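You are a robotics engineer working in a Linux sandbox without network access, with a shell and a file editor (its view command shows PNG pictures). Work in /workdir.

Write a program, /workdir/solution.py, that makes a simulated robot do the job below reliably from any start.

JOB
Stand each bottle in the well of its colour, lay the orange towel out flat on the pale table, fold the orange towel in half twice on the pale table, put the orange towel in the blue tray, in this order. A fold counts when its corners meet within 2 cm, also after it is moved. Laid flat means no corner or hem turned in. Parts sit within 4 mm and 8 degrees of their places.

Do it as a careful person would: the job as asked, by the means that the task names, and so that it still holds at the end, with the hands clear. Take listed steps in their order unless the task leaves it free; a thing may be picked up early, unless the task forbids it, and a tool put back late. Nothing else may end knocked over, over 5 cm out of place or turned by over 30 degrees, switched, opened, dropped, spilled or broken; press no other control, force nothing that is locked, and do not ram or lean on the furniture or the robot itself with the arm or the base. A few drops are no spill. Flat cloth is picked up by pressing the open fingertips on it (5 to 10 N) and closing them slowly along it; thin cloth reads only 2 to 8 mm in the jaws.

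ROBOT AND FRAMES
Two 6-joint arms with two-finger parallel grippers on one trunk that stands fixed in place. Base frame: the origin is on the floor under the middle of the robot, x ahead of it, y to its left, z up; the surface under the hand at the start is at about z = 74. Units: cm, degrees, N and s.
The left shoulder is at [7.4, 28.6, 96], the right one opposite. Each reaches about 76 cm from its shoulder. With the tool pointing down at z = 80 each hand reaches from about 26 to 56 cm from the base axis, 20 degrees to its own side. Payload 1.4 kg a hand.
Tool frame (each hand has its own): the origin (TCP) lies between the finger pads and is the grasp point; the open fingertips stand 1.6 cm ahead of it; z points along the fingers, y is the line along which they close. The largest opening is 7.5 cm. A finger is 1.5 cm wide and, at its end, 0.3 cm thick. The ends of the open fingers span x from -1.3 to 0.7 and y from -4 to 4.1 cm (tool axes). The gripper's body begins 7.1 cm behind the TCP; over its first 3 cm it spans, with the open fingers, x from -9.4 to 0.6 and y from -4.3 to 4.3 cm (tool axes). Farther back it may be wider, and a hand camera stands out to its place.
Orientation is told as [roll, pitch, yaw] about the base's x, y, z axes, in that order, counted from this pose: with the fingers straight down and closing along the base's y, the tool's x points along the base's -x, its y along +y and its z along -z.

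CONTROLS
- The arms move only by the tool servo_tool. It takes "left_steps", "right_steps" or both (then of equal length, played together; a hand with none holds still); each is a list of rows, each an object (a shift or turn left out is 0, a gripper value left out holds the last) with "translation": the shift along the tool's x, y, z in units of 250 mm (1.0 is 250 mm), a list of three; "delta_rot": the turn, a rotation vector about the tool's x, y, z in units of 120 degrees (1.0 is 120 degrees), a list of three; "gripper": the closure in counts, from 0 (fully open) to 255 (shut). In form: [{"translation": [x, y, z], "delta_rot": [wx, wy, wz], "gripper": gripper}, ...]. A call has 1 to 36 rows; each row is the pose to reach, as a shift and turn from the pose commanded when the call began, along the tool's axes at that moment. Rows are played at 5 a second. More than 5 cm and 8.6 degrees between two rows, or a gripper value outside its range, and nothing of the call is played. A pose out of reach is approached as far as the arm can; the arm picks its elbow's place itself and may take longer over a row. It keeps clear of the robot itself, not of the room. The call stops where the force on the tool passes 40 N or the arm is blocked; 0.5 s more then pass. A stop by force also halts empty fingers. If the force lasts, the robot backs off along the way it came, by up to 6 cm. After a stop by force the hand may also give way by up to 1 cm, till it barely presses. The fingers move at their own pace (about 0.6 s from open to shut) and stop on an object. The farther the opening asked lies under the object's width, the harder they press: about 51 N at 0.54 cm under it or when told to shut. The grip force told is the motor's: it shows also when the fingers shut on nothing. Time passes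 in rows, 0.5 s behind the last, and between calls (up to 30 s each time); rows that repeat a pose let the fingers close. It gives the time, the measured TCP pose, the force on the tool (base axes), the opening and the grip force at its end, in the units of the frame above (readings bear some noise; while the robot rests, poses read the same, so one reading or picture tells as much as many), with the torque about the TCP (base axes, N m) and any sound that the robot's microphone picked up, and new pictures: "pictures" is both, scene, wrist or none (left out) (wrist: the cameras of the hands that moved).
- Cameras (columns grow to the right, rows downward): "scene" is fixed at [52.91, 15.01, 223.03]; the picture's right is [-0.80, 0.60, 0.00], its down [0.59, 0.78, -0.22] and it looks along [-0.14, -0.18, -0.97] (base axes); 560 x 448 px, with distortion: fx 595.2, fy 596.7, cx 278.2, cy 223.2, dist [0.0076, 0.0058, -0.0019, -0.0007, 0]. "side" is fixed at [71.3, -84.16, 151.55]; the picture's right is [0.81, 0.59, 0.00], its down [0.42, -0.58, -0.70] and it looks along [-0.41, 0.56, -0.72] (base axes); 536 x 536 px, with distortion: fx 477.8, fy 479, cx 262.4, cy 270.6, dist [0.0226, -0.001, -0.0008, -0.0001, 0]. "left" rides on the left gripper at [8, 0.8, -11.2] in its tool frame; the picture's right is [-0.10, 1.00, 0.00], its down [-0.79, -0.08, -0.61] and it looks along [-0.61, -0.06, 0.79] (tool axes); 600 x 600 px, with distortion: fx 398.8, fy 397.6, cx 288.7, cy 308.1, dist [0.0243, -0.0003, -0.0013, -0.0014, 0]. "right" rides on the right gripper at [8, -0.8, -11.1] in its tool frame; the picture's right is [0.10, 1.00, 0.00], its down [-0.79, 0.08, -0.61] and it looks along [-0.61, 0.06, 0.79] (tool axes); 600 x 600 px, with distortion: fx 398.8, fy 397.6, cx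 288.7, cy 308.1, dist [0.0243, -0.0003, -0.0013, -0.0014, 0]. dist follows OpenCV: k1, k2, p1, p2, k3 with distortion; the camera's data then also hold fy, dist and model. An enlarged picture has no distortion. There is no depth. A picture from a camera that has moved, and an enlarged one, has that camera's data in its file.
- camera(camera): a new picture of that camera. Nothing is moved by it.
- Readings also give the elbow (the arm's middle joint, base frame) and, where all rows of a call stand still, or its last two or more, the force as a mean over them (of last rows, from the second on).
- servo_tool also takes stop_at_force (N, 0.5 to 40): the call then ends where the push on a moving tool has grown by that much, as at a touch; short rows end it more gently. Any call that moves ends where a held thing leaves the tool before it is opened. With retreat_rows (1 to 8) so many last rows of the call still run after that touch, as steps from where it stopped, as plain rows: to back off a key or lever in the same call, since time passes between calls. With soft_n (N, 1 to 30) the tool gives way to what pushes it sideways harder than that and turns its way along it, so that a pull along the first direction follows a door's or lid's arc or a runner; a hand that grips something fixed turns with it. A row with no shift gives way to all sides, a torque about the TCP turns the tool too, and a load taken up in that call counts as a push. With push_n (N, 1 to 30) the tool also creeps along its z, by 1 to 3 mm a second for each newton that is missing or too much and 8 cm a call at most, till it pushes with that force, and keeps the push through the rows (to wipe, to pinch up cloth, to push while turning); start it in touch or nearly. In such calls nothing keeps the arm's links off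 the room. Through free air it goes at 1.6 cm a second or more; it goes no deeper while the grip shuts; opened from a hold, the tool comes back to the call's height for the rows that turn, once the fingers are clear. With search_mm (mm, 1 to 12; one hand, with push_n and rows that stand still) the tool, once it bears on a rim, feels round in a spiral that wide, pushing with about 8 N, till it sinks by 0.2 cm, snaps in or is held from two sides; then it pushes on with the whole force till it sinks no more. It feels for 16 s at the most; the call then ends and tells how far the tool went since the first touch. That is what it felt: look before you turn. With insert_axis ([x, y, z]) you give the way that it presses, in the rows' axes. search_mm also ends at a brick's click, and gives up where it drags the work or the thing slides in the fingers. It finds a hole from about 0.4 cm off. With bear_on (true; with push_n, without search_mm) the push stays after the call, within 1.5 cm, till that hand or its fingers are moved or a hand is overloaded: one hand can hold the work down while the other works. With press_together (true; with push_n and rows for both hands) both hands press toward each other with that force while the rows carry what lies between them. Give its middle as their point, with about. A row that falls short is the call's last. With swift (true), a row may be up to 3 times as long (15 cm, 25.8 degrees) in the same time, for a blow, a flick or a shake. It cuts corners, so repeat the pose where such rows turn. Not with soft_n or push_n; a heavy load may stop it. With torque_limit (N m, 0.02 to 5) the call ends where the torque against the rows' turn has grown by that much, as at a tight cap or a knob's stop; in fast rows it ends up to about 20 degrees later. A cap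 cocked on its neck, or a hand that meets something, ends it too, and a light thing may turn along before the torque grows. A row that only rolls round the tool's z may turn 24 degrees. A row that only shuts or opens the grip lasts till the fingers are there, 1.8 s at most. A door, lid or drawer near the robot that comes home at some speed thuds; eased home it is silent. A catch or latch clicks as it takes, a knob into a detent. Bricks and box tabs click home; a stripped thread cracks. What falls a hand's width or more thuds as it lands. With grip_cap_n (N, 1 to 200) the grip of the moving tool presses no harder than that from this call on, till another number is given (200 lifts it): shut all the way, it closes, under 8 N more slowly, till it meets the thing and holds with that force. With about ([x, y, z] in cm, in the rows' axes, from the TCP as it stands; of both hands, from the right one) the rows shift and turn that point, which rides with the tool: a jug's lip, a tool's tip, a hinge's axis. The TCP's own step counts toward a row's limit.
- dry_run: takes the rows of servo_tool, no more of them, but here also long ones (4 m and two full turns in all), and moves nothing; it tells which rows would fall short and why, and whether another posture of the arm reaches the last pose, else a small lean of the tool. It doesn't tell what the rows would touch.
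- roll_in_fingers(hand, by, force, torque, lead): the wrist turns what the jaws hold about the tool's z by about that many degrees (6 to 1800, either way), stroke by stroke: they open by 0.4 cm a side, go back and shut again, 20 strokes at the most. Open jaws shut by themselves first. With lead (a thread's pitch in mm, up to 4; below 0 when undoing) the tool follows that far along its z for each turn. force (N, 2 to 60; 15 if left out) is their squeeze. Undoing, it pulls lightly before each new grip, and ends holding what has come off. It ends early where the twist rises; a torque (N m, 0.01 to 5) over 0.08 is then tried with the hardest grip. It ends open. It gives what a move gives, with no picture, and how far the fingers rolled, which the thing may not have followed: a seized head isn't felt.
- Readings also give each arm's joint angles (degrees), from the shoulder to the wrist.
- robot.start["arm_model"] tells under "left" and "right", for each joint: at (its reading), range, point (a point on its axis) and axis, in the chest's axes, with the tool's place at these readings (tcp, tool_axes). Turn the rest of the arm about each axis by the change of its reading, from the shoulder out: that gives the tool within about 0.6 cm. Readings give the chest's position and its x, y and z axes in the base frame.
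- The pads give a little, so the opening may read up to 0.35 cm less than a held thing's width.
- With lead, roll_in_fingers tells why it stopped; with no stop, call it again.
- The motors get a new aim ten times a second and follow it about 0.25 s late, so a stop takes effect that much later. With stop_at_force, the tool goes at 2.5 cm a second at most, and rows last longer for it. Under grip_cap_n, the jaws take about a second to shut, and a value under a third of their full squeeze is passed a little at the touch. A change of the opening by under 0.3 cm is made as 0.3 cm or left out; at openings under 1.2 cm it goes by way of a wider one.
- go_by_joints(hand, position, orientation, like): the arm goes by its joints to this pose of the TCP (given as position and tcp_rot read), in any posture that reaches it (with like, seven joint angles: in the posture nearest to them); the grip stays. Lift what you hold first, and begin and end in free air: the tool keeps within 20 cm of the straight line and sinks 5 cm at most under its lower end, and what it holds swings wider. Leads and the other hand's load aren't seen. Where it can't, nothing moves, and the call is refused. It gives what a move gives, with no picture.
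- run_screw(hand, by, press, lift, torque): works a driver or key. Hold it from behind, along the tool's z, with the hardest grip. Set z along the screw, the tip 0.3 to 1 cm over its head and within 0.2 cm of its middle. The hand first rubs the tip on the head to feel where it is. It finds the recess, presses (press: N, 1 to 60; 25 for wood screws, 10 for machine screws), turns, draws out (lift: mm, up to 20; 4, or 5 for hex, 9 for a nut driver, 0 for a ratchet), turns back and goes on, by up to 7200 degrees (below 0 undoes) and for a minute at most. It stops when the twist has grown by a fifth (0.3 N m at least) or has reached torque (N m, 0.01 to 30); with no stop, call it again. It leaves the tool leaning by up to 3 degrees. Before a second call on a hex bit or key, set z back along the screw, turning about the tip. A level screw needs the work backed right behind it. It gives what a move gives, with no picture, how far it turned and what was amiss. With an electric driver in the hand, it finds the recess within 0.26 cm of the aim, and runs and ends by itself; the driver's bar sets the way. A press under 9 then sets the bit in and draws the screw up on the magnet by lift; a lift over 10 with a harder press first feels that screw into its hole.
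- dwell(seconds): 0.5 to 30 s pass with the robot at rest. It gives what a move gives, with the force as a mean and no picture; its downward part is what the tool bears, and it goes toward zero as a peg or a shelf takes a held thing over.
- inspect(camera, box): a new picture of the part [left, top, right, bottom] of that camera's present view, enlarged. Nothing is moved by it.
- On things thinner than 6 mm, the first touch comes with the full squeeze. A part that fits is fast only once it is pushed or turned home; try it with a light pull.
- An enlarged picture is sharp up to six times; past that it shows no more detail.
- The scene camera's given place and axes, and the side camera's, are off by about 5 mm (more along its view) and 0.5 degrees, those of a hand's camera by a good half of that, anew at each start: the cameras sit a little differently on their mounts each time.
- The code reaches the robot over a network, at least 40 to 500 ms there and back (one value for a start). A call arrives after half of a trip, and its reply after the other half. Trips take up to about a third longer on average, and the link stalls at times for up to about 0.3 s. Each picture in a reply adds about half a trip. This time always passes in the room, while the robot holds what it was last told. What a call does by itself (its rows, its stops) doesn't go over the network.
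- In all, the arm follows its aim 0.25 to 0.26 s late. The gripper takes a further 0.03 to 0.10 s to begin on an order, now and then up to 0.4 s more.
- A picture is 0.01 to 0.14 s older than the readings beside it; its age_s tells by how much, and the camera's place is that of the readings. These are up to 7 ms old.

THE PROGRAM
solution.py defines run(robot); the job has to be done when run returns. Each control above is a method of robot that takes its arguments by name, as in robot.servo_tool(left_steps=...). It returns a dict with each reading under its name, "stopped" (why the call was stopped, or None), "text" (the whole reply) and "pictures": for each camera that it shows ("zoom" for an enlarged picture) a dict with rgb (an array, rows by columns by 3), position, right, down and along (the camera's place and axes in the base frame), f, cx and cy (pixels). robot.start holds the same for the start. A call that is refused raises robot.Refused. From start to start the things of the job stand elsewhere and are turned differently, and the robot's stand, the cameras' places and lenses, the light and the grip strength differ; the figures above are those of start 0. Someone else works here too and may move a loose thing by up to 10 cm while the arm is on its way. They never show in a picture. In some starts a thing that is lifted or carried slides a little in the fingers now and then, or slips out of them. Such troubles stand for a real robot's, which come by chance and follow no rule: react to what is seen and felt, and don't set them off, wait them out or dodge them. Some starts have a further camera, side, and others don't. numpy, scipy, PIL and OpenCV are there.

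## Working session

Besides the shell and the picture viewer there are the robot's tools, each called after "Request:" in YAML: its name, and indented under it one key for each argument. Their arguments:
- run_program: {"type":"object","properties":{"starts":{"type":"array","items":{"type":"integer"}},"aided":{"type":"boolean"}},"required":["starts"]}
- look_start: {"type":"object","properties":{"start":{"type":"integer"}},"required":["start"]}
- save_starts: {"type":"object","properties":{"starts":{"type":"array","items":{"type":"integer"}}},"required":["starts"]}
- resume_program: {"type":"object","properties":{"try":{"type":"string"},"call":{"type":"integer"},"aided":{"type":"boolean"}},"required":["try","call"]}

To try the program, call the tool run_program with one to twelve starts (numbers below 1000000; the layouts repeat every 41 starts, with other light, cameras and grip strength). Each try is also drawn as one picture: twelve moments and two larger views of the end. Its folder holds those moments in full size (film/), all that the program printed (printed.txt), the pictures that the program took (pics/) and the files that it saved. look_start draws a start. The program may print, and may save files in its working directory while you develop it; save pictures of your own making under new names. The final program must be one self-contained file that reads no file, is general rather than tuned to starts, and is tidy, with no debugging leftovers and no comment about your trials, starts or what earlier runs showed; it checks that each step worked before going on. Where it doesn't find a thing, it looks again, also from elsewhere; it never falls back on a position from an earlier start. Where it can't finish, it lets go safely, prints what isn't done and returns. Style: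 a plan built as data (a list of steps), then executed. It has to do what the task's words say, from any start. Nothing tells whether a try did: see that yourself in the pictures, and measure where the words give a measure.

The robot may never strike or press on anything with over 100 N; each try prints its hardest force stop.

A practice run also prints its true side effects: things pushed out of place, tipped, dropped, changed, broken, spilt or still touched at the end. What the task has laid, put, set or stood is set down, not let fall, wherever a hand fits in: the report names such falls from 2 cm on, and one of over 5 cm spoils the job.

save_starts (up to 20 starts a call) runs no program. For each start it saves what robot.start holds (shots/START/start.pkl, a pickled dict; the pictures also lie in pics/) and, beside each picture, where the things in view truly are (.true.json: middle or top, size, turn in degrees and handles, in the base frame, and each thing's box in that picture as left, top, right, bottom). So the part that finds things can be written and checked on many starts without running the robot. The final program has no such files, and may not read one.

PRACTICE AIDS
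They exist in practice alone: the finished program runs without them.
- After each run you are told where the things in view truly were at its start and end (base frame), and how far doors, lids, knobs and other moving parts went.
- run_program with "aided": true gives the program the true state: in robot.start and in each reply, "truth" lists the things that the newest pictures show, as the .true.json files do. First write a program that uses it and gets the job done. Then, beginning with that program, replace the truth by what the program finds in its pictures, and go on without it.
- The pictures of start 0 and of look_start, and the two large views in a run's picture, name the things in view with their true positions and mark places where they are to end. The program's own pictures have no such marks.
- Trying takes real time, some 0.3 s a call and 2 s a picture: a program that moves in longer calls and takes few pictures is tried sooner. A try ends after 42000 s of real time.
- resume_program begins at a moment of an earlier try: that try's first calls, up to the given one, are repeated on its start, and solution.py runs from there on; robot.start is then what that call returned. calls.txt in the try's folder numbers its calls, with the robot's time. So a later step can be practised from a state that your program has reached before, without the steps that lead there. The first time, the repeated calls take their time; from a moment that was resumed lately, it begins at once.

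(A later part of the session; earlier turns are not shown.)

```bash
cd /workdir && grep -v " mv \|pieces\|holder fit\|lowered" runs/090_start99/log.txt | cut -c1-200 | sed -n 1,110p
```

```text
[0 0s] STEP calibrate the arms and the cameras 1
[9 10s] calibration [1, 1] [ 0.55 -0.25  2.08 -0.22] cost 19.69
[12 14s] calibration [2, 2] [ 0.56  0.11  2.26 -0.4 ] cost 24.56
[15 18s] calibration [3, 3] [0.8  0.47 2.61 0.09] cost 36.09
[18 23s] calibration [4, 4] [ 0.81  0.48  2.63 -0.14] cost 42.41
[21 26s] calibration [5, 5] [ 0.86  0.47  2.64 -0.23] cost 46.65
[21 26s] STEP find the bottles' holder 1
[24 31s] holder score 3.48
[24 31s] bottle red [22.37 45.67 75.45] [-0.98  0.19  0.  ]
[24 31s] bottle purple [22.43 37.9  75.45] [-0.99  0.15  0.  ]
[24 31s] bottle yellow [31.05 30.02 74.9 ] [0. 0. 1.]
[24 31s] bottle blue [30.3  45.82 75.45] [0.15 0.99 0.  ]
[24 31s] bottle green [24.   22.74 74.9 ] [0. 0. 1.]
[24 31s] STEP stand each bottle in its well 1
[24 31s] INSERT yellow 1.23 left [ 0.  0. -1.] 5.0
[26 37s] before grip yellow [-0.06 -0.2   0.  ]
[35 49s] aligned [-0.01 -0.01  0.6 ]
[41 54s] STEP stand each bottle in its well 2
[41 54s] INSERT green 1.23 left [ 0.  0. -1.] 5.0
[43 58s] before grip green [-0.03 -0.23  0.  ]
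[51 69s] aligned [-0.1   0.02  0.67]
[57 75s] STEP stand each bottle in its well 3
[57 75s] STAND red 2.61 left [ 0.97 -0.    0.26] 5.0 [50.   23.   75.45] False
[59 80s] before grip red [-0.48 -0.15  0.  ]
[70 97s] STAND red 0.38 left [ 0.74 -0.   -0.67] 5.0 [50. 21. 74.] True
[73 102s] before grip red [ 0.08 -0.15  0.  ]
[83 118s] INSERT red 1.22 left [ 0.  0. -1.] 5.0
[85 125s] before grip red [0.08 0.34 0.  ]
[95 138s] aligned [ 0.02 -0.04  0.67]
[101 144s] STEP stand each bottle in its well 4
[101 144s] INSERT green 2.74 left [ 0.  0. -1.] 5.0
[103 148s] before grip green [0.01 0.28 0.  ]
[111 159s] aligned [-0.03  0.08  0.68]
[117 165s] STEP stand each bottle in its well 5
[117 165s] STAND purple 2.37 left [ 0.97 -0.    0.26] 5.0 [26.    8.   75.45] False
[119 168s] before grip purple [-0.25 -0.11  0.  ]
[129 184s] STAND purple 0.69 left [ 0.74 -0.   -0.67] 5.0 [23.  6. 74.] True
[132 189s] TROUBLE the purple bottle is not in sight 
[136 194s] holder score 2.28
[136 194s] bottle blue [30.25 45.82 75.45] [0.15 0.99 0.  ]
[149 220s] bottle purple [19.34  9.49 75.45] [-0.7   0.71  0.  ]
[149 220s] STEP stand each bottle in its well 6
[149 220s] PART purple
[149 220s] TROUBLE the purple bottle lies where no hand can take it 
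[152 227s] holder score 2.27
[152 227s] bottle blue [30.25 45.81 75.45] [0.16 0.99 0.  ]
[165 253s] bottle purple [19.14  9.74 75.45] [-0.7   0.72  0.  ]
[165 253s] STEP stand each bottle in its well 7
[165 253s] STAND blue 1.22 left [0.97 0.   0.26] 5.0 [50.   20.   75.45] False
[168 264s] before grip blue [-0.4  -0.12  0.  ]
[178 280s] STAND blue 0.24 left [ 0.74 -0.   -0.67] 5.0 [50. 21. 74.] True
[181 288s] before grip blue [-0.3   0.67  0.  ]
[192 304s] INSERT blue 1.56 left [ 0.17  0.   -0.98] 5.0
[194 310s] before grip blue [0.49 1.01 0.  ]
[203 322s] aligned [0.02 0.08 0.71]
[209 328s] STEP stand each bottle in its well 8
[209 328s] PART purple
[209 328s] TROUBLE the purple bottle lies where no hand can take it 
[212 334s] holder score 1.82
[225 359s] bottle purple [19.39  9.53 75.45] [-0.7   0.72  0.  ]
[225 359s] STEP stand each bottle in its well 9
[225 359s] PART purple
[225 359s] TROUBLE the purple bottle lies where no hand can take it 
[228 365s] holder score 1.83
[241 391s] bottle purple [19.41  9.51 75.45] [-0.69  0.72  0.  ]
[241 391s] STEP stand each bottle in its well 10
[241 391s] PART purple
[241 391s] TROUBLE the purple bottle lies where no hand can take it 
[244 397s] holder score 1.83
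[257 423s] bottle purple [19.27  9.61 75.45] [-0.69  0.72  0.  ]
[257 423s] STEP stand each bottle in its well 11
[257 423s] PART purple
[257 423s] TROUBLE the purple bottle lies where no hand can take it 
[260 429s] holder score 1.83
[273 456s] bottle purple [19.44  9.62 75.45] [-0.7   0.72  0.  ]
[273 456s] STEP stand each bottle in its well 12
[273 456s] PART purple
[273 456s] TROUBLE the purple bottle lies where no hand can take it 
[276 462s] holder score 1.83
[289 488s] bottle purple [19.41  9.6  75.45] [-0.7   0.72  0.  ]
[289 488s] STEP stand each bottle in its well 13
[289 488s] PART purple
[289 488s] TROUBLE the purple bottle lies where no hand can take it 
[292 494s] holder score 1.82
[305 521s] bottle purple [19.37  9.56 75.45] [-0.69  0.72  0.  ]
[305 521s] STEP stand each bottle in its well 14
[305 521s] PART purple
[305 521s] TROUBLE the purple bottle lies where no hand can take it 
[308 527s] holder score 1.83
[321 553s] bottle purple [19.31  9.63 75.45] [-0.69  0.72  0.  ]
[321 553s] STEP stand each bottle in its well 15
[321 553s] PART purple
[321 553s] TROUBLE the purple bottle lies where no hand can take it 
[324 559s] holder score 1.83
[337 585s] bottle purple [19.4   9.6  75.45] [-0.7   0.71  0.  ]
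[337 585s] STEP stand each bottle in its well 16
[337 585s] PART purple
[337 585s] TROUBLE the purple bottle lies where no hand can take it 
[340 591s] holder score 1.84
[353 617s] bottle purple [19.41  9.6  75.45] [-0.69  0.72  0.  ]
[353 617s] STEP stand each bottle in its well 17
[353 617s] PART purple
[353 617s] TROUBLE the purple bottle lies where no hand can take it 
[356 623s] holder score 1.82
[369 649s] bottle purple [19.38  9.53 75.45] [-0.7   0.72  0.  ]
[369 649s] STEP stand each bottle in its well 18
[369 649s] PART purple
[369 649s] TROUBLE the purple bottle lies where no hand can take it 
[372 655s] holder score 1.82
[385 682s] bottle purple [19.43  9.51 75.45] [-0.7   0.72  0.  ]
```

```bash
cd /workdir && cat dev/v.py; cat dev/c2.py; cat dev/h7.py
```

```text
#!/usr/bin/env python3
# v.py run cols size first last [name]: views from views.pkl
import sys,glob,cv2
sys.path.insert(0,'/workdir/dev')
from common import *
def views(run):
    import sol
    out=[]
    with open(f'/workdir/runs/{run}/views.pkl','rb') as f:
        while True:
            try: d=pickle.load(f)
            except EOFError: break
            v=sol.View(cv2.imdecode(d['jpg'],1),d['K'],sol.Pose(*d['pose']));v.balance=d['balance'];v.n=d['n'];v.name=d['name'];v.truth=d['truth'];v.tools={h:sol.Pose(*p) for h,p in d['tools'].items()};v.openings=d['openings'];out.append(v)
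    return out
if __name__=='__main__':
    a=sys.argv;V=[v for v in views(a[1]) if int(a[4])<=v.n<=int(a[5]) and (len(a)<7 or v.name in a[6:])]
    montage([v.rgb for v in V],int(a[2]),'/workdir/viz/a.jpg',[v.n for v in V],int(a[3]));print(len(V))
# c2.py cols size run:n[,n..] ... : montage of views, rotated upright
import sys; sys.path.insert(0,'/workdir/dev')
from v import views
from sol import *
ims=[];k=int(sys.argv[1]);w=int(sys.argv[2])
for a in sys.argv[3:]:
    run,ns=a.split(':');V={v.n:v for v in views(run)}
    for n in ns.split(','):
        v=V[int(n)];im=v.rgb
        im=cv2.resize(im,(w,w),interpolation=cv2.INTER_AREA)
        ims.append(cv2.putText(np.ascontiguousarray(im),'%s:%s %s'%(run[-2:],n,v.name),(5,20),0,0.6,(0,255,0),2))
while len(ims)%k: ims.append(0*ims[0])
cv2.imwrite('/workdir/viz/a.jpg',np.vstack([np.hstack(ims[i:i+k]) for i in range(0,len(ims),k)])[...,::-1],[1,90])
import sys; sys.path.insert(0,'/workdir/dev')
from v import *
for d in sorted(glob.glob(f'/workdir/runs/{sys.argv[1]}*')):
  r=os.path.basename(d);last={};pn=0
  for v in views(r):
    for k,t in v.truth.items():
      if k in('white bottle holder','blue tray','small project board') or 'treatment' in k and last.get('white bottle holder') is not None and k in last and abs(last[k][2]-79.4)<.2 and abs(t['centre'][2]-79.4)>.3:
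        c=np.r_[t['centre'],t['yaw']]
        if k in last and (np.linalg.norm(c[:3]-last[k][:3])>0.8): print(r,pn,v.n,k,last[k],'->',c)
      if 'centre' in t and 'yaw' in t: last[k]=np.r_[t['centre'],t['yaw']]
    pn=v.n
```

```bash
cd /workdir && awk -F'[[ ]' '$2>=117 && $2<=136' runs/090_start99/log.txt | cut -c1-200; python3 - <<'E'
import sys; sys.path.insert(0,'/workdir/dev')
from v import *
for v in views('090_start99'):
    if 100<v.n<156:
        t=v.truth.get('purple treatment bottle'); g=v.truth.get('green treatment bottle'); print(v.n,v.name,t['centre'],t.get('yaw'), g['centre'])
E
python3 dev/c2.py 3 500 090_start99:119,132,136
```

```text
[117 165s] STEP stand each bottle in its well 5
[117 165s] STAND purple 2.37 left [ 0.97 -0.    0.26] 5.0 [26.    8.   75.45] False
[118 168s]    mv l tip [19.51 38.32 88.79] err [ 0.15 -0.06 -0.14] 0.48 F [ 1.2 -0.3 -0.1] w 4.99   
[119 168s] pieces purple [0.01] 0
[119 168s] before grip purple [-0.25 -0.11  0.  ]
[120 170s]    mv l tip [19.11 38.34 74.73] err [-0.    0.03  0.08] 0.21 F [-1.3 -0.6  0.4] w 4.99   
[121 172s]    mv l tip [19.12 38.37 74.73] err [0.01 0.06 0.08] 0.14 F [ 0.6  0.5 -0.4] w 2.74 {'grip_cap_n': 40}  
[122 174s]    mv l tip [19.2  38.25 88.88] err [ 0.08 -0.04 -0.05] 0.42 F [-0.6 -0.5 -1.4] w 2.74   
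[123 177s]    mv l tip [25.95 11.07 88.77] err [-0.04 -0.03 -0.16] 0.59 F [ 0.  -0.3  0.3] w 2.74   
[124 179s]    mv l tip [25.96 11.12 75.82] err [-0.09  0.02 -0.11] 0.62 F [-0.4 -1.   2.5] w 2.74   
[125 180s]    mv l tip [25.97 11.81 75.49] err [-0.05  0.64  0.62] 1.91 F [-1.2 -1.9 10.2] w 2.74   
[125 180s] lowered 0.96 [-1.56  0.11  0.67]
[126 181s]    mv l tip [25.99 11.81 75.62] err [-0.03  0.64  0.24] 1.91 F [-0.8  1.5  1.1] w 2.74   
[127 182s]    mv l tip [26.02 11.42 75.36] err [-0.    0.27 -0.01] 0.54 F [ 0.7 -1.2 -0.6] w 3.94 {'grip_cap_n': 200}  
[128 183s]    mv l tip [26.   11.27 79.81] err [-0.03  0.13 -0.06] 0.41 F [ 0.2 -1.4 -1.4] w 3.94   
[129 184s]    mv l tip [26.   11.32 87.94] err [-0.02  0.17 -0.05] 0.5 F [ 0.8  0.2 -1.4] w 3.94   
[129 184s] STAND purple 0.69 left [ 0.74 -0.   -0.67] 5.0 [23.  6. 74.] True
[130 188s]    mv l tip [25.92 11.88 89.35] err [-0.07  0.09 -0.01] 0.53 F [ 0.8 -1.   0. ] w 5.04   
[131 189s]    mv l tip [26.16 11.64 78.28] err [ 0.15 -0.18 -0.13] 0.53 F [-1.6 -0.8  1.1] w 5.04   
[132 189s] TROUBLE the purple bottle is not in sight 
[133 191s]    mv l tip [25.97 11.67 78.26] err [-0.02 -0.13 -0.15] 0.19 F [ 1.  -0.5 -1.1] w 3.94 {'grip_cap_n': 200}  
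[133 191s]    mv r tip [ 45.47 -57.6   92.91] err [-0.01  0.04 -0.01] 0.26 F [-2.   1.5  0.1] w 3.89 {'grip_cap_n': 200}  
[134 192s]    mv l tip [25.94 11.74 87.94] err [-0.03 -0.06 -0.05] 0.14 F [ 1.1 -1.  -1.3] w 3.94   
[135 194s]    mv l tip [ 8.24  3.97 98.07] err [-0.02 -0.13  0.04] 0.36 F [-0.4 -1.1 -1.6] w 3.94   
[136 194s] holder score 2.28
[136 194s] holder fit 1414 1419 0.11 [-0.03  0.01  0.    0.   -0.16  0.38]
[136 194s] pieces purple [0.69] 0
[136 194s] pieces blue [0.08] 0
[136 194s] bottle blue [30.25 45.82 75.45] [0.15 0.99 0.  ]
101 left [19.5, 37.9, 75.4] 79.0 [39.0, 38.7, 79.4]
103 left [19.5, 37.9, 75.4] 79.0 [39.0, 38.7, 79.4]
108 left [19.5, 37.9, 75.4] 79.0 [37.5, 38.5, 89.0]
110 left [19.5, 37.9, 75.4] 79.0 [38.7, 38.7, 83.1]
117 left [19.5, 37.9, 75.4] 79.0 [38.9, 38.7, 79.4]
119 left [19.5, 37.9, 75.4] 79.0 [38.9, 38.7, 79.4]
132 left [16.8, 12.0, 75.5] -140.0 [38.9, 38.7, 79.4]
136 scene [16.8, 12.0, 75.5] -140.0 [38.9, 38.7, 79.4]
138 left [16.8, 12.0, 75.5] -140.0 [38.9, 38.7, 79.4]
140 left [16.8, 12.0, 75.5] -140.0 [38.9, 38.7, 79.4]
142 left [16.8, 12.0, 75.5] -140.0 [38.9, 38.7, 79.4]
145 right [16.8, 12.0, 75.5] -140.0 [38.9, 38.7, 79.4]
147 right [16.8, 12.0, 75.5] -140.0 [38.9, 38.7, 79.4]
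149 right [16.8, 12.0, 75.5] -140.0 [38.9, 38.7, 79.4]
152 scene [16.8, 12.0, 75.5] -140.0 [38.9, 38.7, 79.4]
154 left [16.8, 12.0, 75.5] -140.0 [38.9, 38.7, 79.4]
```

View /workdir/viz/a.jpg

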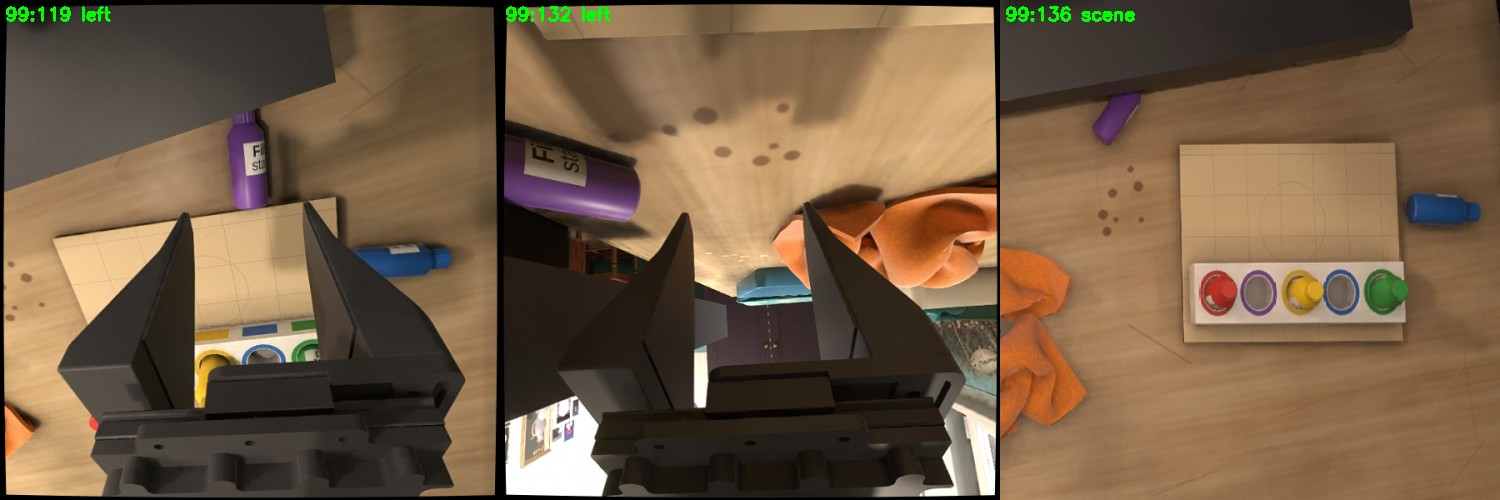

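```bash
cd /workdir && awk -F'[[ ]' '$2>=217 && $2<=237' runs/090_start101/log.txt | cut -c1-230 | sed "s/\['stops so far.*//" ; cat dev/u1.py; cat dev/r1.py | head -30
```

```text
[217 385s] TOWEL area 343.01 at [48.41 -2.77] 2.58 sides [29.59 10.89 29.96 10.22] ragged 1.0 flaws [1.0, 0.5, 4.1, 5.3]
[217 385s]       TRUE [ 52.8 -17.   75.   52.1  12.   75.4  52.6  11.1  74.3  52.8 -18.4  74.9] top 77.2 open 0.27 gaps03,12,01,23 [ 1.4   1.03 29.01 29.5 ]
[217 385s] TOP 0.9 [0.12 1.54] [0.24 0.23] [0.22 1.3 ] [0.18 0.18] 4 1.59
[217 385s] tray moved None [-0.29 -1.27  0.  ] 1.95
[217 385s] STEP put the towel in the tray 1
[217 385s] take corners 1.7 {'left': (np.float64(6.0), array([ 0.03, -0.26, -0.97])), 'right': (np.float64(3.0), array([ 0.09,  0.26, -0.96]))}
[218 389s]    mv l tip [47.91 10.17 88.97] err [-0.29  0.09  0.02] 0.65 F [-5.2  0.7 -0.2] w 7.44   
[218 389s]    mv r tip [ 48.88 -15.71  89.16] err [ 0.02 -0.08  0.2 ] 0.92 F [-4.8 -1.5 -0.6] w 7.38   
[219 390s]    mv l tip [48.09 10.02 80.22] err [-0.11 -0.06  0.2 ] 0.46 F [ 0.5 -0.3  1.1] w 7.44   
[219 390s]    mv r tip [ 48.86 -15.71  80.26] err [ 0.   -0.08  0.22] 0.55 F [ 0.8 -0.2  1.3] w 7.38   
[220 390s] confirm left 2.5 102 0
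[220 390s] confirm left -2.5 102 0
[221 390s] confirm right 2.5 101 0
[221 390s] confirm right -2.5 69 0
[222 393s]    mv l tip [48.11 10.04 75.25] err [-0.09 -0.04  0.23] 0.41 F [-0.6 -0.4  1.6] w 7.44   
[222 393s]    mv r tip [ 49.01 -15.89  75.28] err [ 0.14 -0.26  0.25] 0.53 F [-0.5 -0.2  0.9] w 7.38   
[223 397s]    mv l tip [47.8   6.49 74.67] err [-0.74 -0.01  0.64] 2.66 F [ 3.1  3.2 14.3] w 0.99 {'push_n': 6, 'insert_axis': [0.0, 0.25881904510252074, 0.9659258262890682]}  
[224 402s]    mv r tip [ 48.45 -12.42  74.76] err [-0.15 -0.36  0.69] 0.76 F [ 0.5 -3.6 12.7] w 1.08 {'push_n': 6, 'insert_axis': [0.10096674225253469, -0.25881904510252063, 0.9606343835461694]}  
[224 402s] dragged [array([-0.73, -0.03, -1.54]), array([-0.15, -0.1 , -1.46])] [0.99, 1.08]
[225 403s]    mv l tip [48.29  6.39 76.82] err [ 0.45 -0.1  -1.33] 1.2 F [ 1.4 -0.6 -1.5] w 0.93   
[225 403s]    mv r tip [ 48.68 -12.28  77.35] err [ 0.2   0.14 -0.9 ] 0.74 F [-0.3  0.1 -0.4] w 0.84   
[225 403s] layers [0.93, 0.84] [array([-0.23, -0.11,  0.61]), array([0.09, 0.04, 1.13])]
[226 403s] left lying 1 0.0
[227 403s] left lying -1 0.0
[227 403s]   carry [('l', array([47.28,  6.74, 83.  ]), array([0., 0., 0.])), ('r', array([ 47.69, -12.68,  83.  ]), array([0., 0., 0.]))] 0.02
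[227 403s]   carry [('l', array([43.28,  6.65, 84.  ]), array([0., 0., 0.])), ('r', array([ 43.69, -12.76,  84.  ]), array([0., 0., 0.]))] 0.05
[227 403s]   carry [('l', array([32.17, -1.  , 84.  ]), array([0., 0., 0.])), ('r', array([ 33.29, -20.38,  84.  ]), array([0., 0., 0.]))] 0.23
[228 408s]    mv l tip [32.18 -1.03 83.92] err [-0.01 -0.03 -0.09] 0.63 F [-0.6 -0.8 -0.4] w 0.93   
[228 408s]    mv r tip [ 33.38 -20.36  84.04] err [0.07 0.02 0.03] 0.66 F [ 2.9  1.  -1.1] w 0.84   
[228 408s]   carry [('l', array([30.87, -1.07, 80.  ]), array([0., 0., 0.])), ('r', array([ 31.99, -20.46,  80.  ]), array([0., 0., 0.]))] 0.02
[229 409s]    mv l tip [31.09 -1.1  80.15] err [ 0.2  -0.01  0.14] 0.96 F [ 0.5 -0.6  0.1] w 0.93   
[229 409s]    mv r tip [ 32.15 -20.55  80.11] err [ 0.13 -0.09  0.11] 0.65 F [0.5 1.1 1.9] w 0.84   
[229 409s]   carry [('l', array([29.97, -1.12, 77.2 ]), array([0., 0., 0.])), ('r', array([ 31.1 , -20.51,  77.2 ]), array([-0.,  5.,  0.]))] 0.46
[229 409s]   carry [('l', array([29.67, -1.14, 76.6 ]), array([-0.,  5., -0.])), ('r', array([ 30.8 , -20.53,  76.6 ]), array([-0.,  5.,  0.]))] 0.6
[230 411s]    mv l tip [29.95 -1.1  76.65] err [0.25 0.04 0.04] 0.99 F [-2.   2.2  2.5] w 0.93   
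[230 411s]    mv r tip [ 30.93 -20.65  76.64] err [ 0.1  -0.12  0.04] 0.43 F [-0.2 -0.2  1.3] w 0.84   
[231 413s]    mv l tip [29.52  0.98 76.17] err [ 0.22 -0.24  0.18] 0.86 F [ 1.3 -2.6  1.3] w 5.46   
[231 413s]    mv r tip [ 30.99 -22.86  76.02] err [-0.06  0.06  0.06] 0.25 F [-1.9  0.2 -0.1] w 5.49   
[232 414s]    mv l tip [29.27  1.33 79.92] err [-0.01  0.09 -0.05] 0.62 F [ 0.4 -0.4 -0.3] w 5.49   
[232 414s]    mv r tip [ 31.01 -22.85  79.98] err [-0.03  0.06  0.03] 0.2 F [ 0.7  0.2 -0.7] w 5.49   
[233 416s]    mv l tip [29.28  1.43 87.75] err [-0.01  0.19 -0.26] 0.6 F [ 1.9 -1.3 -0.7] w 5.49   
[233 416s]    mv r tip [ 30.95 -22.75  87.89] err [-0.11  0.15 -0.11] 0.25 F [ 1.6 -0.1 -0.2] w 5.49   
[234 419s]    mv l tip [19.1   7.65 97.88] err [ 0.09  0.16 -0.16] 0.7 F [ 0.8 -1.6  0.6] w 5.49   
[234 419s]    mv r tip [ 45.43 -57.57  92.79] err [-0.03  0.05 -0.12] 0.32 F [ 2.6 -2.   1.2] w 5.49   
[235 419s] tray 0.16 [ 27.45 -10.91  74.  ] 93.15 2.09
[236 419s] TOWEL area 330.32 at [ 30.3  -10.82] 4.04 sides [28.54 10.12 28.96 11.02] ragged 1.16 flaws [2.7, 2.1, 4.1, 5.0]
[236 419s]       TRUE [ 34.7 -23.7  75.2  33.1   4.9  75.7  33.2   2.5  74.7  34.1 -25.2  75.2] top 77.9 open 0.26 gaps03,12,01,23 [ 1.62  2.4  28.64 27.71]
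[236 419s] TOP 0.94 [-0.06  1.11] [0.03 0.32] [0.3  1.03] [0.51 0.15] 4 1.59
[236 419s] IN TRAY 1.0 [-15.77  -2.8    0.  ] [15.01  9.24  0.  ]
[236 419s] STEP put the tray back 1
[236 419s] tray way 0.0 0.0 0.0 0.0 gap 14.04 near 14.68 right 0.0
[236 419s] tray grip 5.97 5.0 1.0 0.0 8.0 12.0
[237 423s]    mv r tip [ 39.51 -15.07  89.04] err [-0.06  0.16  0.1 ] 0.59 F [ 2.9  0.4 -0.6] w 4.99   
#!/usr/bin/env python3
# u1.py RUNNO...: one line per put attempt
import sys,os,glob,re,pickle,numpy as np
np.set_printoptions(precision=1,suppress=True,linewidth=220,floatmode='fixed',sign=' ')
def truths(d):
    out=[]
    with open(d+'/views.pkl','rb') as f:
        while True:
            try: v=pickle.load(f)
            except EOFError: break
            t=v['truth'].get('orange towel')
            if t and v['name']=='scene': out.append((v['n'],t))
    return out
def state(t,order=None):
    c,q=np.array(t['own_corners']),np.array(t['corners']);D=np.linalg.norm((c[:,None]-c)[...,:2],axis=-1)
    if np.sort(D[0])[1]>7 or np.sort(D[0])[2]<18: return 'mess',order
    ends=[np.argsort(D[0])[:2],np.argsort(D[0])[2:]];mid=q.mean(0)[:2];y=(c[ends[0]].mean(0)-c[ends[1]].mean(0))[:2];y/=np.linalg.norm(y);x=np.array([y[1],-y[0]])
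    if (c.mean(0)[:2]-mid)@x<0: ends=ends[::-1];x,y=-x,-y
    if order is None: order=[e[np.argsort(c[e,2])] for e in ends]
    Q=np.c_[(q[:,:2]-mid)@x,(q[:,:2]-mid)@y];out=''
    k=[np.argmax(Q@[a,b]) for a,b in((1,1),(-1,1),(1,-1),(-1,-1))]
    y=(q[k[1]]-q[k[3]])[:2];y/=np.linalg.norm(y);x=np.array([y[1],-y[0]])
    for name,e,s,kk,ks in zip('LR',order,(1,-1),(k[0],k[2]),(k[1],k[3])):
        P=np.vstack([c[e],q[kk]]);R=np.c_[(P-P[0])[:,:2]@x,s*(P-P[0])[:,:2]@y];g=np.linalg.norm(R[:,None]-R,axis=-1).max()
        out+='%s%s%s %.1f '%(name,R[1],R[2],g)
    return out,order
for d in sorted(sum((glob.glob(f'/workdir/runs/{r}*') for r in sys.argv[1:]),[])):
    L=open(d+'/log.txt').read().split('\n');T=truths(d)
    num=lambda l:int(l[1:l.index(' ')])
    var=[re.search(r"'aside': ([\d.]+)",l).group(1) for l in L if 'VARIANT' in l and 'aside' in l]
    steps=[i for i,l in enumerate(L) if 'STEP' in l]+[len(L)-1]
    for a,b in zip(steps,steps[1:]):
        if 'put the towel in' not in L[a]: continue
        seg=L[a:b];n0=num(L[a]);n1=max(num(l) for l in seg if l.startswith('['))
        lean=[re.findall(r'array\(\[ *([-\d.]+)',l) for l in seg if 'take corners' in l]
        dr=[l for l in seg if 'dragged' in l]
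        if not dr: continue
        jaws=dr[0][dr[0].rindex('['):];drag=re.findall(r'array\(\[ *([-\d.]+)',dr[0])
        t0=[t for n,t in T if n<=n0][-1];t1=[t for n,t in T if n<=n1][-1]
        s0,o=state(t0);s1,_=state(t1,o)
        print(os.path.basename(d)[0:3]+'/'+d.split('start')[1],var,n0,np.array(t0['centre'])[:2],'lean',*lean[0],'drag',*drag,'jaw',jaws,'MISS' if any('TROUBLE' in l for l in seg) else '')
        print('       ',s0,'->',s1)
# regression of find_bottle on saved scene views
import sys,time,re; sys.path.insert(0,'/workdir/dev')
from v import views
from sol import *
import sol
for run in sys.argv[1:]:
    V=views(run);room=Room();log=open(f'/workdir/runs/{run}/log.txt').read()
    ns=sorted({int(m) for m in re.findall(r'\[(\d+) \d+s\] bottle ',log)})
    out=[]
    for v in V:
        if v.name!='scene': continue
        if room.wall is None and v.rgb.shape[0]>0 and v.n>=ns[0]-3:
            try: room.wall=find_wall(v)
            except Exception as e: print(e)
        if v.n not in ns: continue
        try: room.holder=find_holder(v)
        except Trouble as e: out.append(f'{v.n} {e}');continue
        room.board=find_board(v,room.holder)
        ht=np.array(v.truth['white bottle holder']['centre']);off=room.holder.pose.p-ht;off[2]=0
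        o=f'{v.n}:'
        for c in COLOURS:
            t=v.truth.get(c+' treatment bottle')
            try:
                b=find_bottle(room,c,v);e=norm((placed(b,4*UP)-off-t['centre'])[:2]) if t else -1
                tr=t and t['centre'][2]>77
                o+=' %s%s%.1f%s'%(c[0],'S' if stands(b) else 'L',e,'' if (tr==stands(b) and e<0.8) else '!!')
            except Trouble as e: o+=' %s-?'%c[0]
        out.append(o)
    print(run,len(out));print('\n'.join('   '+o for o in out[:8]))
```

```bash
cd /workdir && python3 - <<'E'
import sys; sys.path.insert(0,'/workdir/dev')
from v import *
for r,a in (('101',217),('96',641),('102',295),('82',466)):
    print(r,[(v.n,v.name) for v in views('090_start'+r) if a-1<=v.n<=a+40])
E
tail -32 runs/090_start82/log.txt | grep -v " mv " | cut -c1-220
```

```text
101 [(216, 'scene'), (217, 'scene'), (220, 'left'), (221, 'right'), (226, 'left'), (227, 'right'), (235, 'scene'), (236, 'scene'), (239, 'scene'), (247, 'scene'), (248, 'scene')]
96 [(640, 'scene'), (641, 'scene'), (644, 'left'), (645, 'right'), (650, 'left'), (651, 'right'), (659, 'scene'), (660, 'scene'), (663, 'scene'), (671, 'scene'), (672, 'scene')]
102 [(294, 'scene'), (295, 'scene'), (298, 'left'), (299, 'right'), (304, 'left'), (305, 'right'), (313, 'scene'), (314, 'scene'), (317, 'scene'), (325, 'scene'), (326, 'scene')]
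82 [(465, 'scene'), (466, 'scene'), (469, 'left'), (470, 'right'), (475, 'left'), (476, 'right'), (484, 'scene'), (485, 'scene'), (488, 'scene'), (496, 'scene'), (497, 'scene')]
[484 1092s] tray 0.2 [ 25.37 -16.57  74.  ] 87.98 1.99
[485 1092s] TOWEL area 354.95 at [ 27.91 -17.08] 1.58 sides [27.66 12.34 28.41 10.51] ragged 1.63 flaws [2.6, 4.5, 4.0, 0.2]
[485 1092s]       TRUE [ 32.1  -1.9  74.7  35.  -30.7  74.7  34.6 -30.3  75.4  32.5  -1.8  76.2] top 78.1 open 0.28 gaps03,12,01,23 [ 0.41  0.57 28.95 28.58]
[485 1092s] TOP 0.85 [0.68 0.57] [2.08 0.25] [0.2  0.17] [0.18 0.5 ] 4 1.66
[485 1092s] IN TRAY 1.0 [-14.07  -3.62   0.  ] [15.31 10.03  0.  ]
[485 1092s] STEP put the tray back 1
[485 1092s] tray way 0.9 6.0 0.0 0.0 gap 8.37 near 12.75 right 0.0
[485 1092s] tray grip 7.87 -5.0 1.0 0.0 -16.0 12.0
[488 1099s] tray 0.16 [ 25.64 -16.91  74.  ] 88.81 1.45
[490 1104s] tray held 0.27 [0.08 0.05 0.18]
[496 1118s] tray 0.05 [ 31.43 -46.61  74.  ] 18.92 2.27
[497 1118s] TOWEL area 372.07 at [ 31.14 -43.99] 22.06 sides [11.12 28.51 12.51 29.1 ] ragged 1.66 flaws [3.7, 0.9, 3.3, 0.6]
[497 1118s]       TRUE [ 16.6 -44.1  74.7  42.7 -31.6  74.7  42.6 -32.1  75.4  16.4 -43.9  76.2] top 78.0 open 0.29 gaps03,12,01,23 [ 0.28  0.51 28.94 28.73]
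[497 1118s] TOP 0.82 [-0.06  2.47] [0.55 0.33] [0.23 1.18] [0.27 0.4 ] 4 1.66
[497 1118s] tray moved None [-0.44  0.07  0.  ] -1.87
```

```bash
cd /workdir && python3 dev/c2.py 4 480 090_start101:217,220,226,236 090_start96:641,644,650,660 090_start102:295,298,304,314
```

```text
(no output)
```

View /workdir/viz/a.jpg

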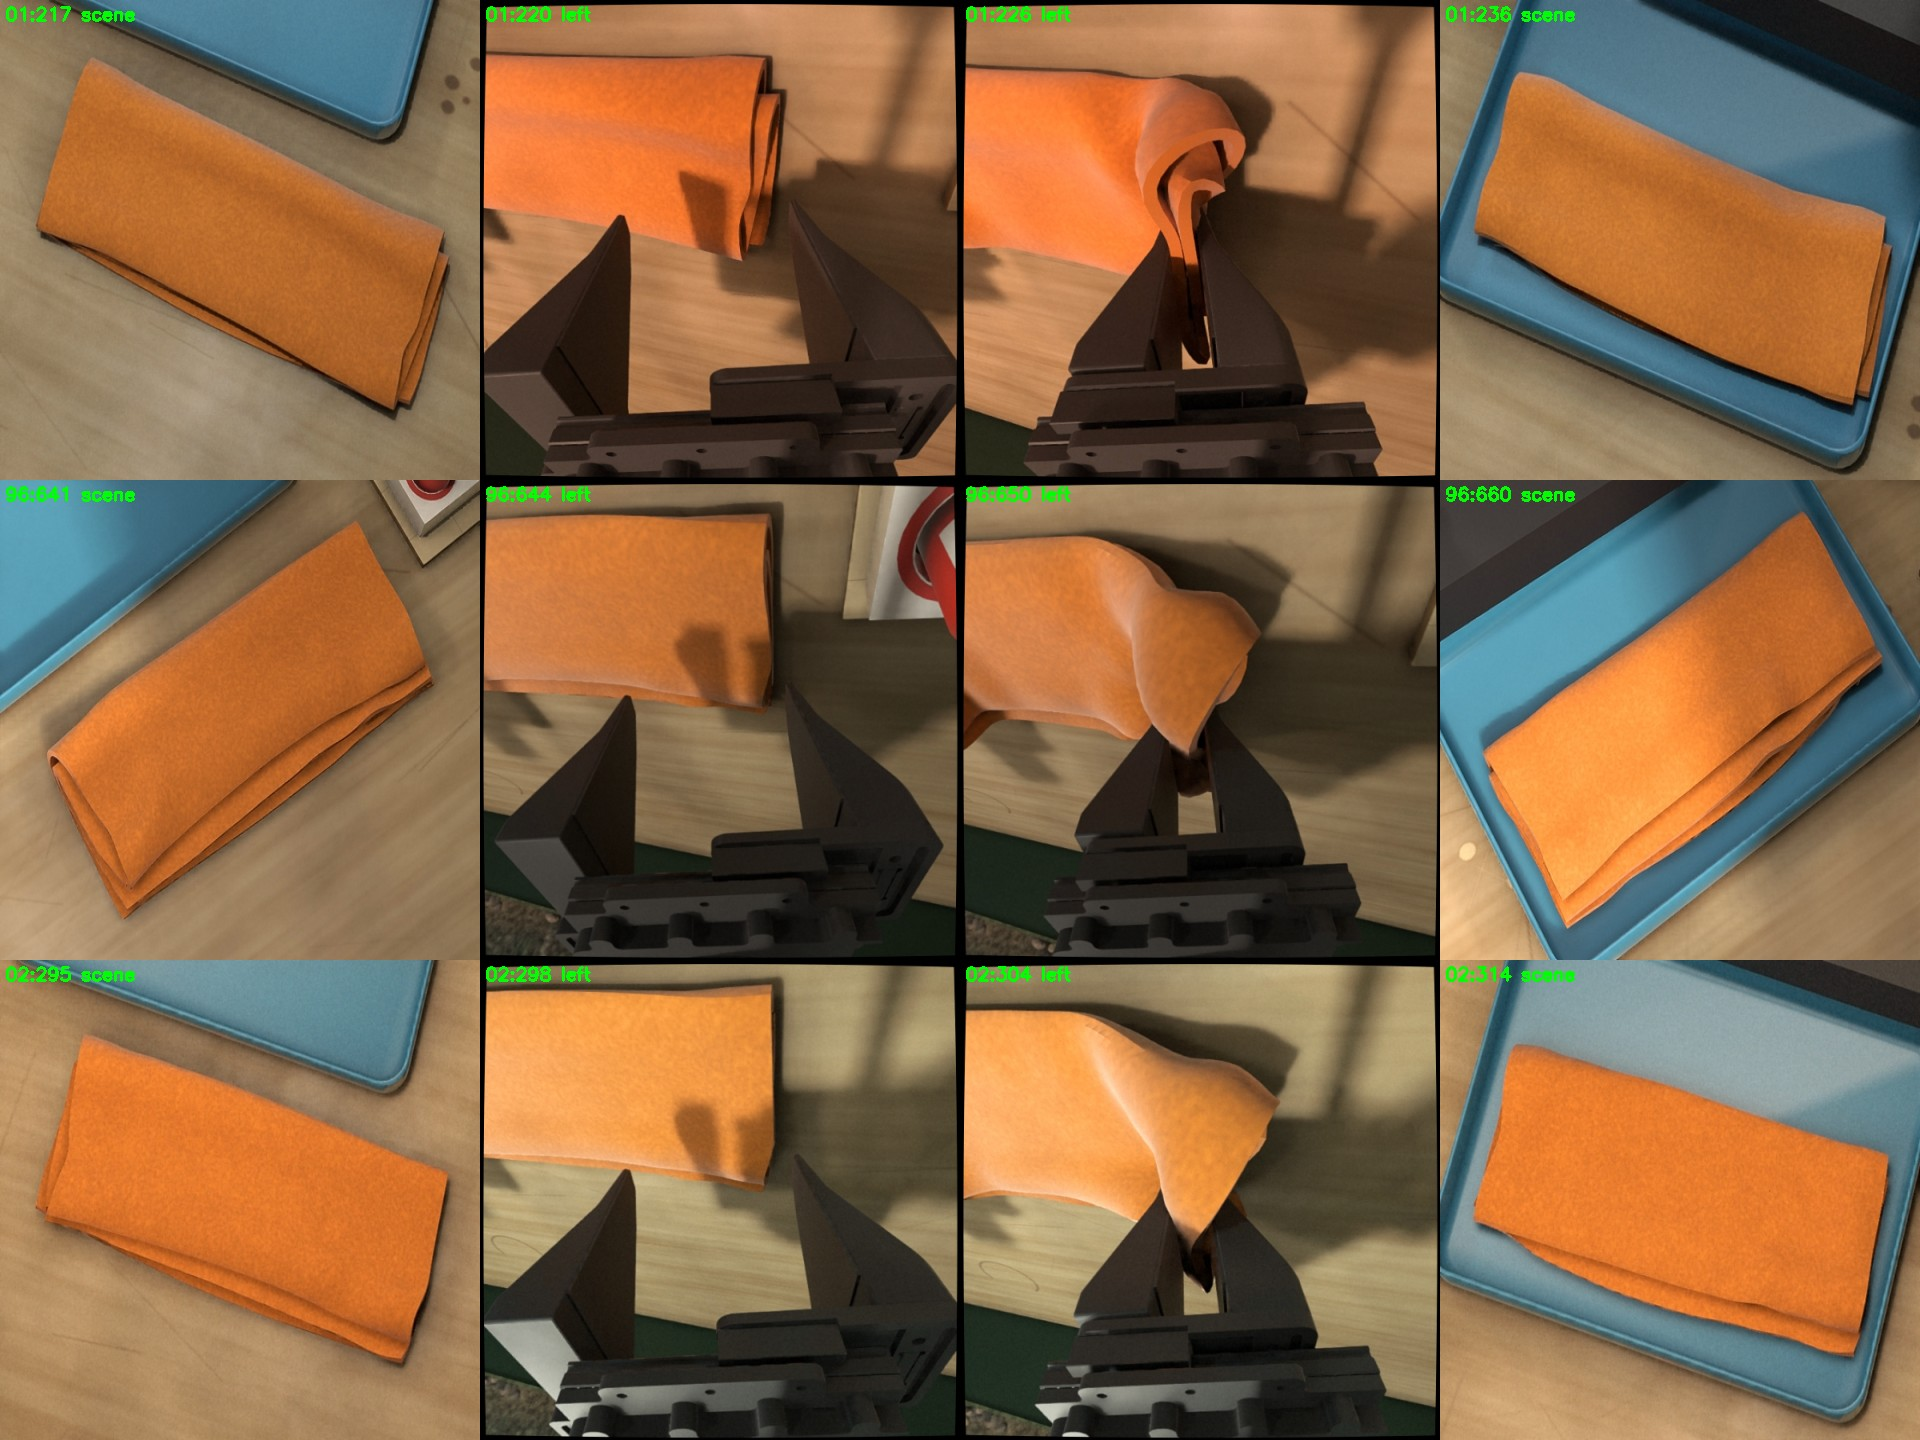

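```bash
cd /workdir && for d in runs/090_start* runs/08[346-8]*; do echo $d $(stat -c '%y' $d/log.txt | cut -c12-19) $(stat -c '%w' $d | cut -c12-19) $(tail -1 $d/log.txt | cut -c1-14); done; cat src/res.py; ls runs | tail -30 | tr '\n' ' '
```

```text
runs/090_start101 00:46:17 00:29:01 [248 438s] tra
runs/090_start102 00:52:10 00:29:02 [326 694s] tra
runs/090_start103 00:54:30 00:28:43 [418 742s] tra
runs/090_start104 01:32:36 00:29:05 [781 1650s] tr
runs/090_start59 02:07:28 00:28:43 [1107 2348s]
runs/090_start82 01:17:41 00:28:44 [497 1118s] tr
runs/090_start90 01:16:40 00:28:44 [512 1170s] tr
runs/090_start95 00:54:53 00:28:44 [534 833s] tra
runs/090_start96 01:38:20 00:29:03 [672 1720s] tr
runs/090_start97 00:59:07 00:29:04 [442 800s] tra
runs/090_start98 00:56:21 00:28:43 [420 809s] tra
runs/090_start99 01:36:51 00:29:05 [1024 2170s] t
runs/084_start0 21:29:06 21:29:06

import base64
def resumed_rig(robot):
    cal=pickle.loads(base64.b64decode('gASVJQMAAAAAAAB9lCiMBmVycm9yc5R9lCiMBGxlZnSUjBZudW1weS5fY29yZS5tdWx0aWFycmF5lIwMX3JlY29uc3RydWN0lJOUjAVudW1weZSMB25kYXJyYXmUk5RLAIWUQwFilIeUUpQoSwFLEIWUaAeMBWR0eXBllJOUjAJmOJSJiIeUUpQoSwOMATyUTk5OSv////9K/////0sAdJRiiUOAkeDdQ3CT7j+NBK1uqT3eP/DsZW9/N8o/6w5wYxtMAEB1O1Q121NgP3jMzGRg9uc/kyqC727shb/pI5OLJAPfP0pP/0jUzuU/OrZhNvC1wD9xKcVYkT/Bv6LEpaoCb64/piQp0kGhuj+3UQq22S/TP2zBfP+X6Lo/woPfF1Rfn7+UdJRijAVyaWdodJRoBmgJSwCFlGgLh5RSlChLAUsQhZRoE4lDgGQGEr8Kj/c/8YhYtUOF3b/EADBMz5TQvyaI7c6erI8/0K2L5PSSAMDEr+06O/Tzv5ILKUP5LbQ/dNFwUuwW3D9LrzhTFyPkPz+oUPB6QcA/wYpCStTstz8VCeqz2/2zv0P8oueSWLm/8T5WB3xqzb/rF+j9z13Jv+gYN/3eYKQ/lHSUYnWMBXNjZW5llGgGaAlLAIWUaAuHlFKUKEsBSwOFlGgTiUMYwlByrZ/IRUDEV+3G5MUmQNqa0FRwjmhAlHSUYmgGaAlLAIWUaAuHlFKUKEsBSwNLA4aUaBOJQ0gTMeipXPvtv7EpyvYR4tU/d3aP/ZnAsr/3ocXVwWDWPxCpqo3OUO0/R+xN/XUcyb8AAAAAAAAAAK8l5IOezcq/7uvAOSNK77+UdJRihpSMB2JhbGFuY2WUfZQoaB9oBmgJSwCFlGgLh5RSlChLAUsDhZRoE4lDGOXAQPOTxfM/PGyZS3Nw8z/7agyE5GrzP5R0lGJoA2gGaAlLAIWUaAuHlFKUKEsBSwOFlGgTiUMY/MdS6zhd8z8O243viOvzP4UxqUMU7PQ/lHSUYmgYaAZoCUsAhZRoC4eUUpQoSwFLA4WUaBOJQxjxxoYJFu/xP37SXfm2EPI/f7pn4VUp8j+UdJRidXUu'))
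    start=dict(robot.dwell(seconds=0.5));start['pictures']={}
    for c in ('left','right','scene'):
        o=robot.camera(camera=c);start['pictures'][c]=o['pictures'][c];_take_truth(o)
    class Proxy:
        def __getattr__(self,k): return start if k=='start' else getattr(robot,k)
    rig=Rig(Proxy());_S['n']=4
    for h,a in rig.arms.items(): a.errors=cal['errors'][h]
    rig.scene.pose=Pose(*cal['scene']);rig.balance=cal['balance'];save_cal(rig)
    return rig
085_start65 085_start66 085_start67 085_start68 085_start69 085_start70 089_start59 089_start83 089_start84 089_start85 089_start86 089_start87 089_start88 089_start89 089_start91 089_start92 089_start93 089_start94 090_start101 090_start102 090_start103 090_start104 090_start59 090_start82 090_start90 090_start95 090_start96 090_start97 090_start98 090_start99 
```

```bash
cd /workdir && grep -v "pieces\|holder fit\|lowered\|  carry\|confirm" runs/090_start104/log.txt | awk -F'[[ ]' '($2>=160 && $2<=235) || $2<22' | grep -v " mv .* {'grip_cap" | cut -c1-175 | awk '/ mv / && !/push_n/ {next} {print}' | head -90
```

```text
[0 0s] STEP calibrate the arms and the cameras 1
[9 9s] calibration [1, 1] [-1.95  0.35 -0.52 -0.36] cost 14.13
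[12 12s] calibration [2, 2] [-1.9   0.55 -0.52 -0.03] cost 18.47
[15 17s] calibration [3, 3] [-2.16  0.74 -0.54 -0.19] cost 31.02
[18 21s] calibration [4, 4] [-2.27  0.72 -0.72 -0.09] cost 37.43
[21 25s] calibration [5, 5] [-2.24  0.72 -0.71 -0.19] cost 41.06
[21 25s] STEP find the bottles' holder 1
[162 252s] tip left [32.03  3.69 75.4 ] -50 0.06
[166 263s]    mv l tip [31.88  3.55 74.71] err [0.08 0.03 0.14] 0.18 F [-2.1  2.2  2.2] w 0.0 {'push_n': 6, 'insert_axis': [-0.10351119944858336, 0.13917310096006538, 0.984843
[166 263s] dragged [array([-0.14, -0.08, -1.16])] [0.0]
[169 267s] TROUBLE a pinch missed the cloth, or a layer of it 
[175 277s] tray 0.15 [ 43.01 -52.04  74.  ] 158.94 2.75
[176 277s] TOWEL area 703.72 at [42.06  0.22] 25.66 sides [28.07 43.4  14.85 23.34] ragged 3.91 flaws [0.4, 14.5, 13.0, 1.2, 7.8, 2.5, 1.1]
[176 277s]       TRUE [ 52.6   9.8  74.3  53.2   8.   76.6  29.3   7.5  74.3  28.8 -21.7  75.4] top 77.6 open 0.53 gaps03,12,01,23 [39.48 23.91  1.9  29.2 ]
[176 277s] TOP 0.62 [-2.39  3.99] [0.74 1.14] [ 1.43 14.77] [5.6  0.13] 1 inf
[176 277s] STEP lay the towel out flat 2
[176 277s] slide 5 11 1.74 0.0 {'left': (array([-15.  , -13.26]), array([0., 0.])), 'right': (array([0.  , 1.74]), array([0., 0.]))}
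[180 288s]    mv l tip [33.61  4.4  74.88] err [-0.35 -1.52 -0.37] 4.2 F [-1.2 -5.8  4.3] w 5.91 {'push_n': 2}  
[180 288s]    mv r tip [ 33.79 -16.31  74.6 ] err [-0.17 -0.31 -0.61] 0.49 F [-1.3 -1.5  2.9] w 6.02 {'push_n': 2}  
[184 293s] tray 0.15 [ 43.   -52.06  74.  ] 158.95 2.76
[185 293s] TOWEL area 702.08 at [42.13  0.33] 25.83 sides [27.34 41.96 15.46 22.85] ragged 3.66 flaws [0.6, 12.6, 12.7, 0.9, 7.4, 3.1, 1.2]
[185 293s]       TRUE [ 52.1   9.9  74.3  53.2   8.   76.6  29.6   8.   74.3  29.6 -20.9  75.2] top 77.6 open 0.53 gaps03,12,01,23 [38.14 23.6   2.2  28.9 ]
[185 293s] TOP 0.62 [-2.16  4.08] [0.46 1.15] [ 1.32 14.98] [5.78 0.11] 1 inf
[185 293s] STEP lay the towel out flat 3
[185 293s] take corners 0.2 {'left': (np.float64(53.0), array([-0.  , -0.13, -0.99])), 'right': (np.float64(-55.0), array([ 0.  ,  0.13, -0.99]))}
[191 306s]    mv l tip [32.14  4.96 74.8 ] err [0.1  0.09 0.64] 0.35 F [-1.9  1.3  1.1] w 0.0 {'push_n': 6, 'insert_axis': [-0.1042062369000103, 0.07845909572784493, 0.9914561
[192 311s]    mv r tip [ 30.93 -18.    74.31] err [-0.65  0.31  0.09] 1.6 F [ 0.5 -1.5  6.5] w 0.43 {'push_n': 6, 'insert_axis': [-0.1042062369000103, -0.07845909572784493, 0.
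[192 311s] dragged [array([-0.11, -0.11, -0.54]), array([-0.72,  0.44, -0.46])] [0.0, 0.43]
[195 315s] TROUBLE a pinch missed the cloth, or a layer of it 
[200 323s] tray 0.15 [ 43.01 -52.06  74.  ] 158.98 2.76
[201 323s] TOWEL area 704.71 at [42.17  0.57] 25.14 sides [28.19 41.3  15.36 22.74] ragged 3.96 flaws [0.8, 11.1, 12.6, 1.2, 8.1, 3.0, 1.1]
[201 323s]       TRUE [ 52.1   9.9  74.3  53.1   8.   76.6  29.3   8.2  74.3  30.1 -20.8  75.3] top 77.5 open 0.53 gaps03,12,01,23 [37.77 23.8   2.15 29.01]
[201 323s] TOP 0.62 [-2.19  4.09] [-0.76  2.32] [ 2.71 13.93] [ 5.59 -0.25] 1 inf
[201 323s] STEP lay the towel out flat 4
[201 323s] take corners 0.32 {'left': (np.float64(54.0), array([ 0.04, -0.16, -0.99])), 'right': (np.float64(-53.0), array([ 0.04,  0.16, -0.99]))}
[207 337s]    mv l tip [31.16  5.01 74.47] err [-0.52 -0.01  0.59] 1.01 F [-1.9  2.9  9.2] w 0.0 {'push_n': 6, 'insert_axis': [-0.10363420777401612, 0.13052619222005155, 0.986
[208 341s]    mv r tip [ 31.36 -17.98  74.3 ] err [-0.5   0.13  0.39] 1.45 F [-1.  -2.1  7.7] w 0.43 {'push_n': 6, 'insert_axis': [-0.10363420777401612, -0.13052619222005155, 
[208 341s] dragged [array([-0.39, -0.24, -0.93]), array([-0.7 ,  0.35, -0.6 ])] [0.0, 0.43]
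[211 345s] TROUBLE a pinch missed the cloth, or a layer of it 
[216 353s] tray 0.15 [ 43.   -52.05  74.  ] 158.97 2.76
[217 353s] TOWEL area 703.58 at [42.98 -0.96] 14.98 sides [29.12 36.22 13.21 28.51] ragged 3.85 flaws [1.0, 10.1, 12.4, 1.2, 7.5, 2.7, 0.5]
[217 353s]       TRUE [ 51.9   9.8  74.3  52.7   8.1  76.6  28.5   8.5  74.3  30.4 -20.7  75.4] top 77.5 open 0.54 gaps03,12,01,23 [37.32 24.2   1.88 29.26]
[217 353s] TOP 0.62 [0.48 0.65] [0.93 0.43] [11.48  5.9 ] [5.64 0.18] 1 inf
[217 353s] STEP lay the towel out flat 5
[217 353s] tip left [30.32  4.91 75.4 ] -52 0.22
[221 366s]    mv l tip [30.05  4.85 74.7 ] err [-0.04  0.1   0.14] 0.25 F [-2.4  1.3  1.5] w 0.0 {'push_n': 6, 'insert_axis': [-0.10351119944858336, 0.13917310096006538, 0.984
[221 366s] dragged [array([-0.13, -0.05, -1.17])] [0.0]
[224 370s] TROUBLE a pinch missed the cloth, or a layer of it 
[229 378s] RESURVEY
[231 378s] holder score 2.26
[231 378s] tray 0.14 [ 43.01 -52.03  74.  ] 158.8 2.75
[232 378s] TOWEL area 702.65 at [42.81 -0.81] 15.18 sides [29.32 36.42 13.05 28.52] ragged 3.73 flaws [1.3, 10.3, 12.4, 1.2, 7.3, 2.6, 1.3]
[232 378s]       TRUE [ 51.8   9.8  74.3  52.4   8.2  76.6  28.2   8.7  74.3  30.2 -20.7  75.3] top 77.5 open 0.53 gaps03,12,01,23 [37.37 24.21  1.71 29.47]
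[232 378s] TOP 0.62 [0.43 0.87] [0.78 0.58] [11.72  5.9 ] [5.6 0.1] 1 inf
[232 378s] STEP lay the towel out flat 6
[232 378s] tip left [30.36  4.69 75.4 ] -52 0.21
```

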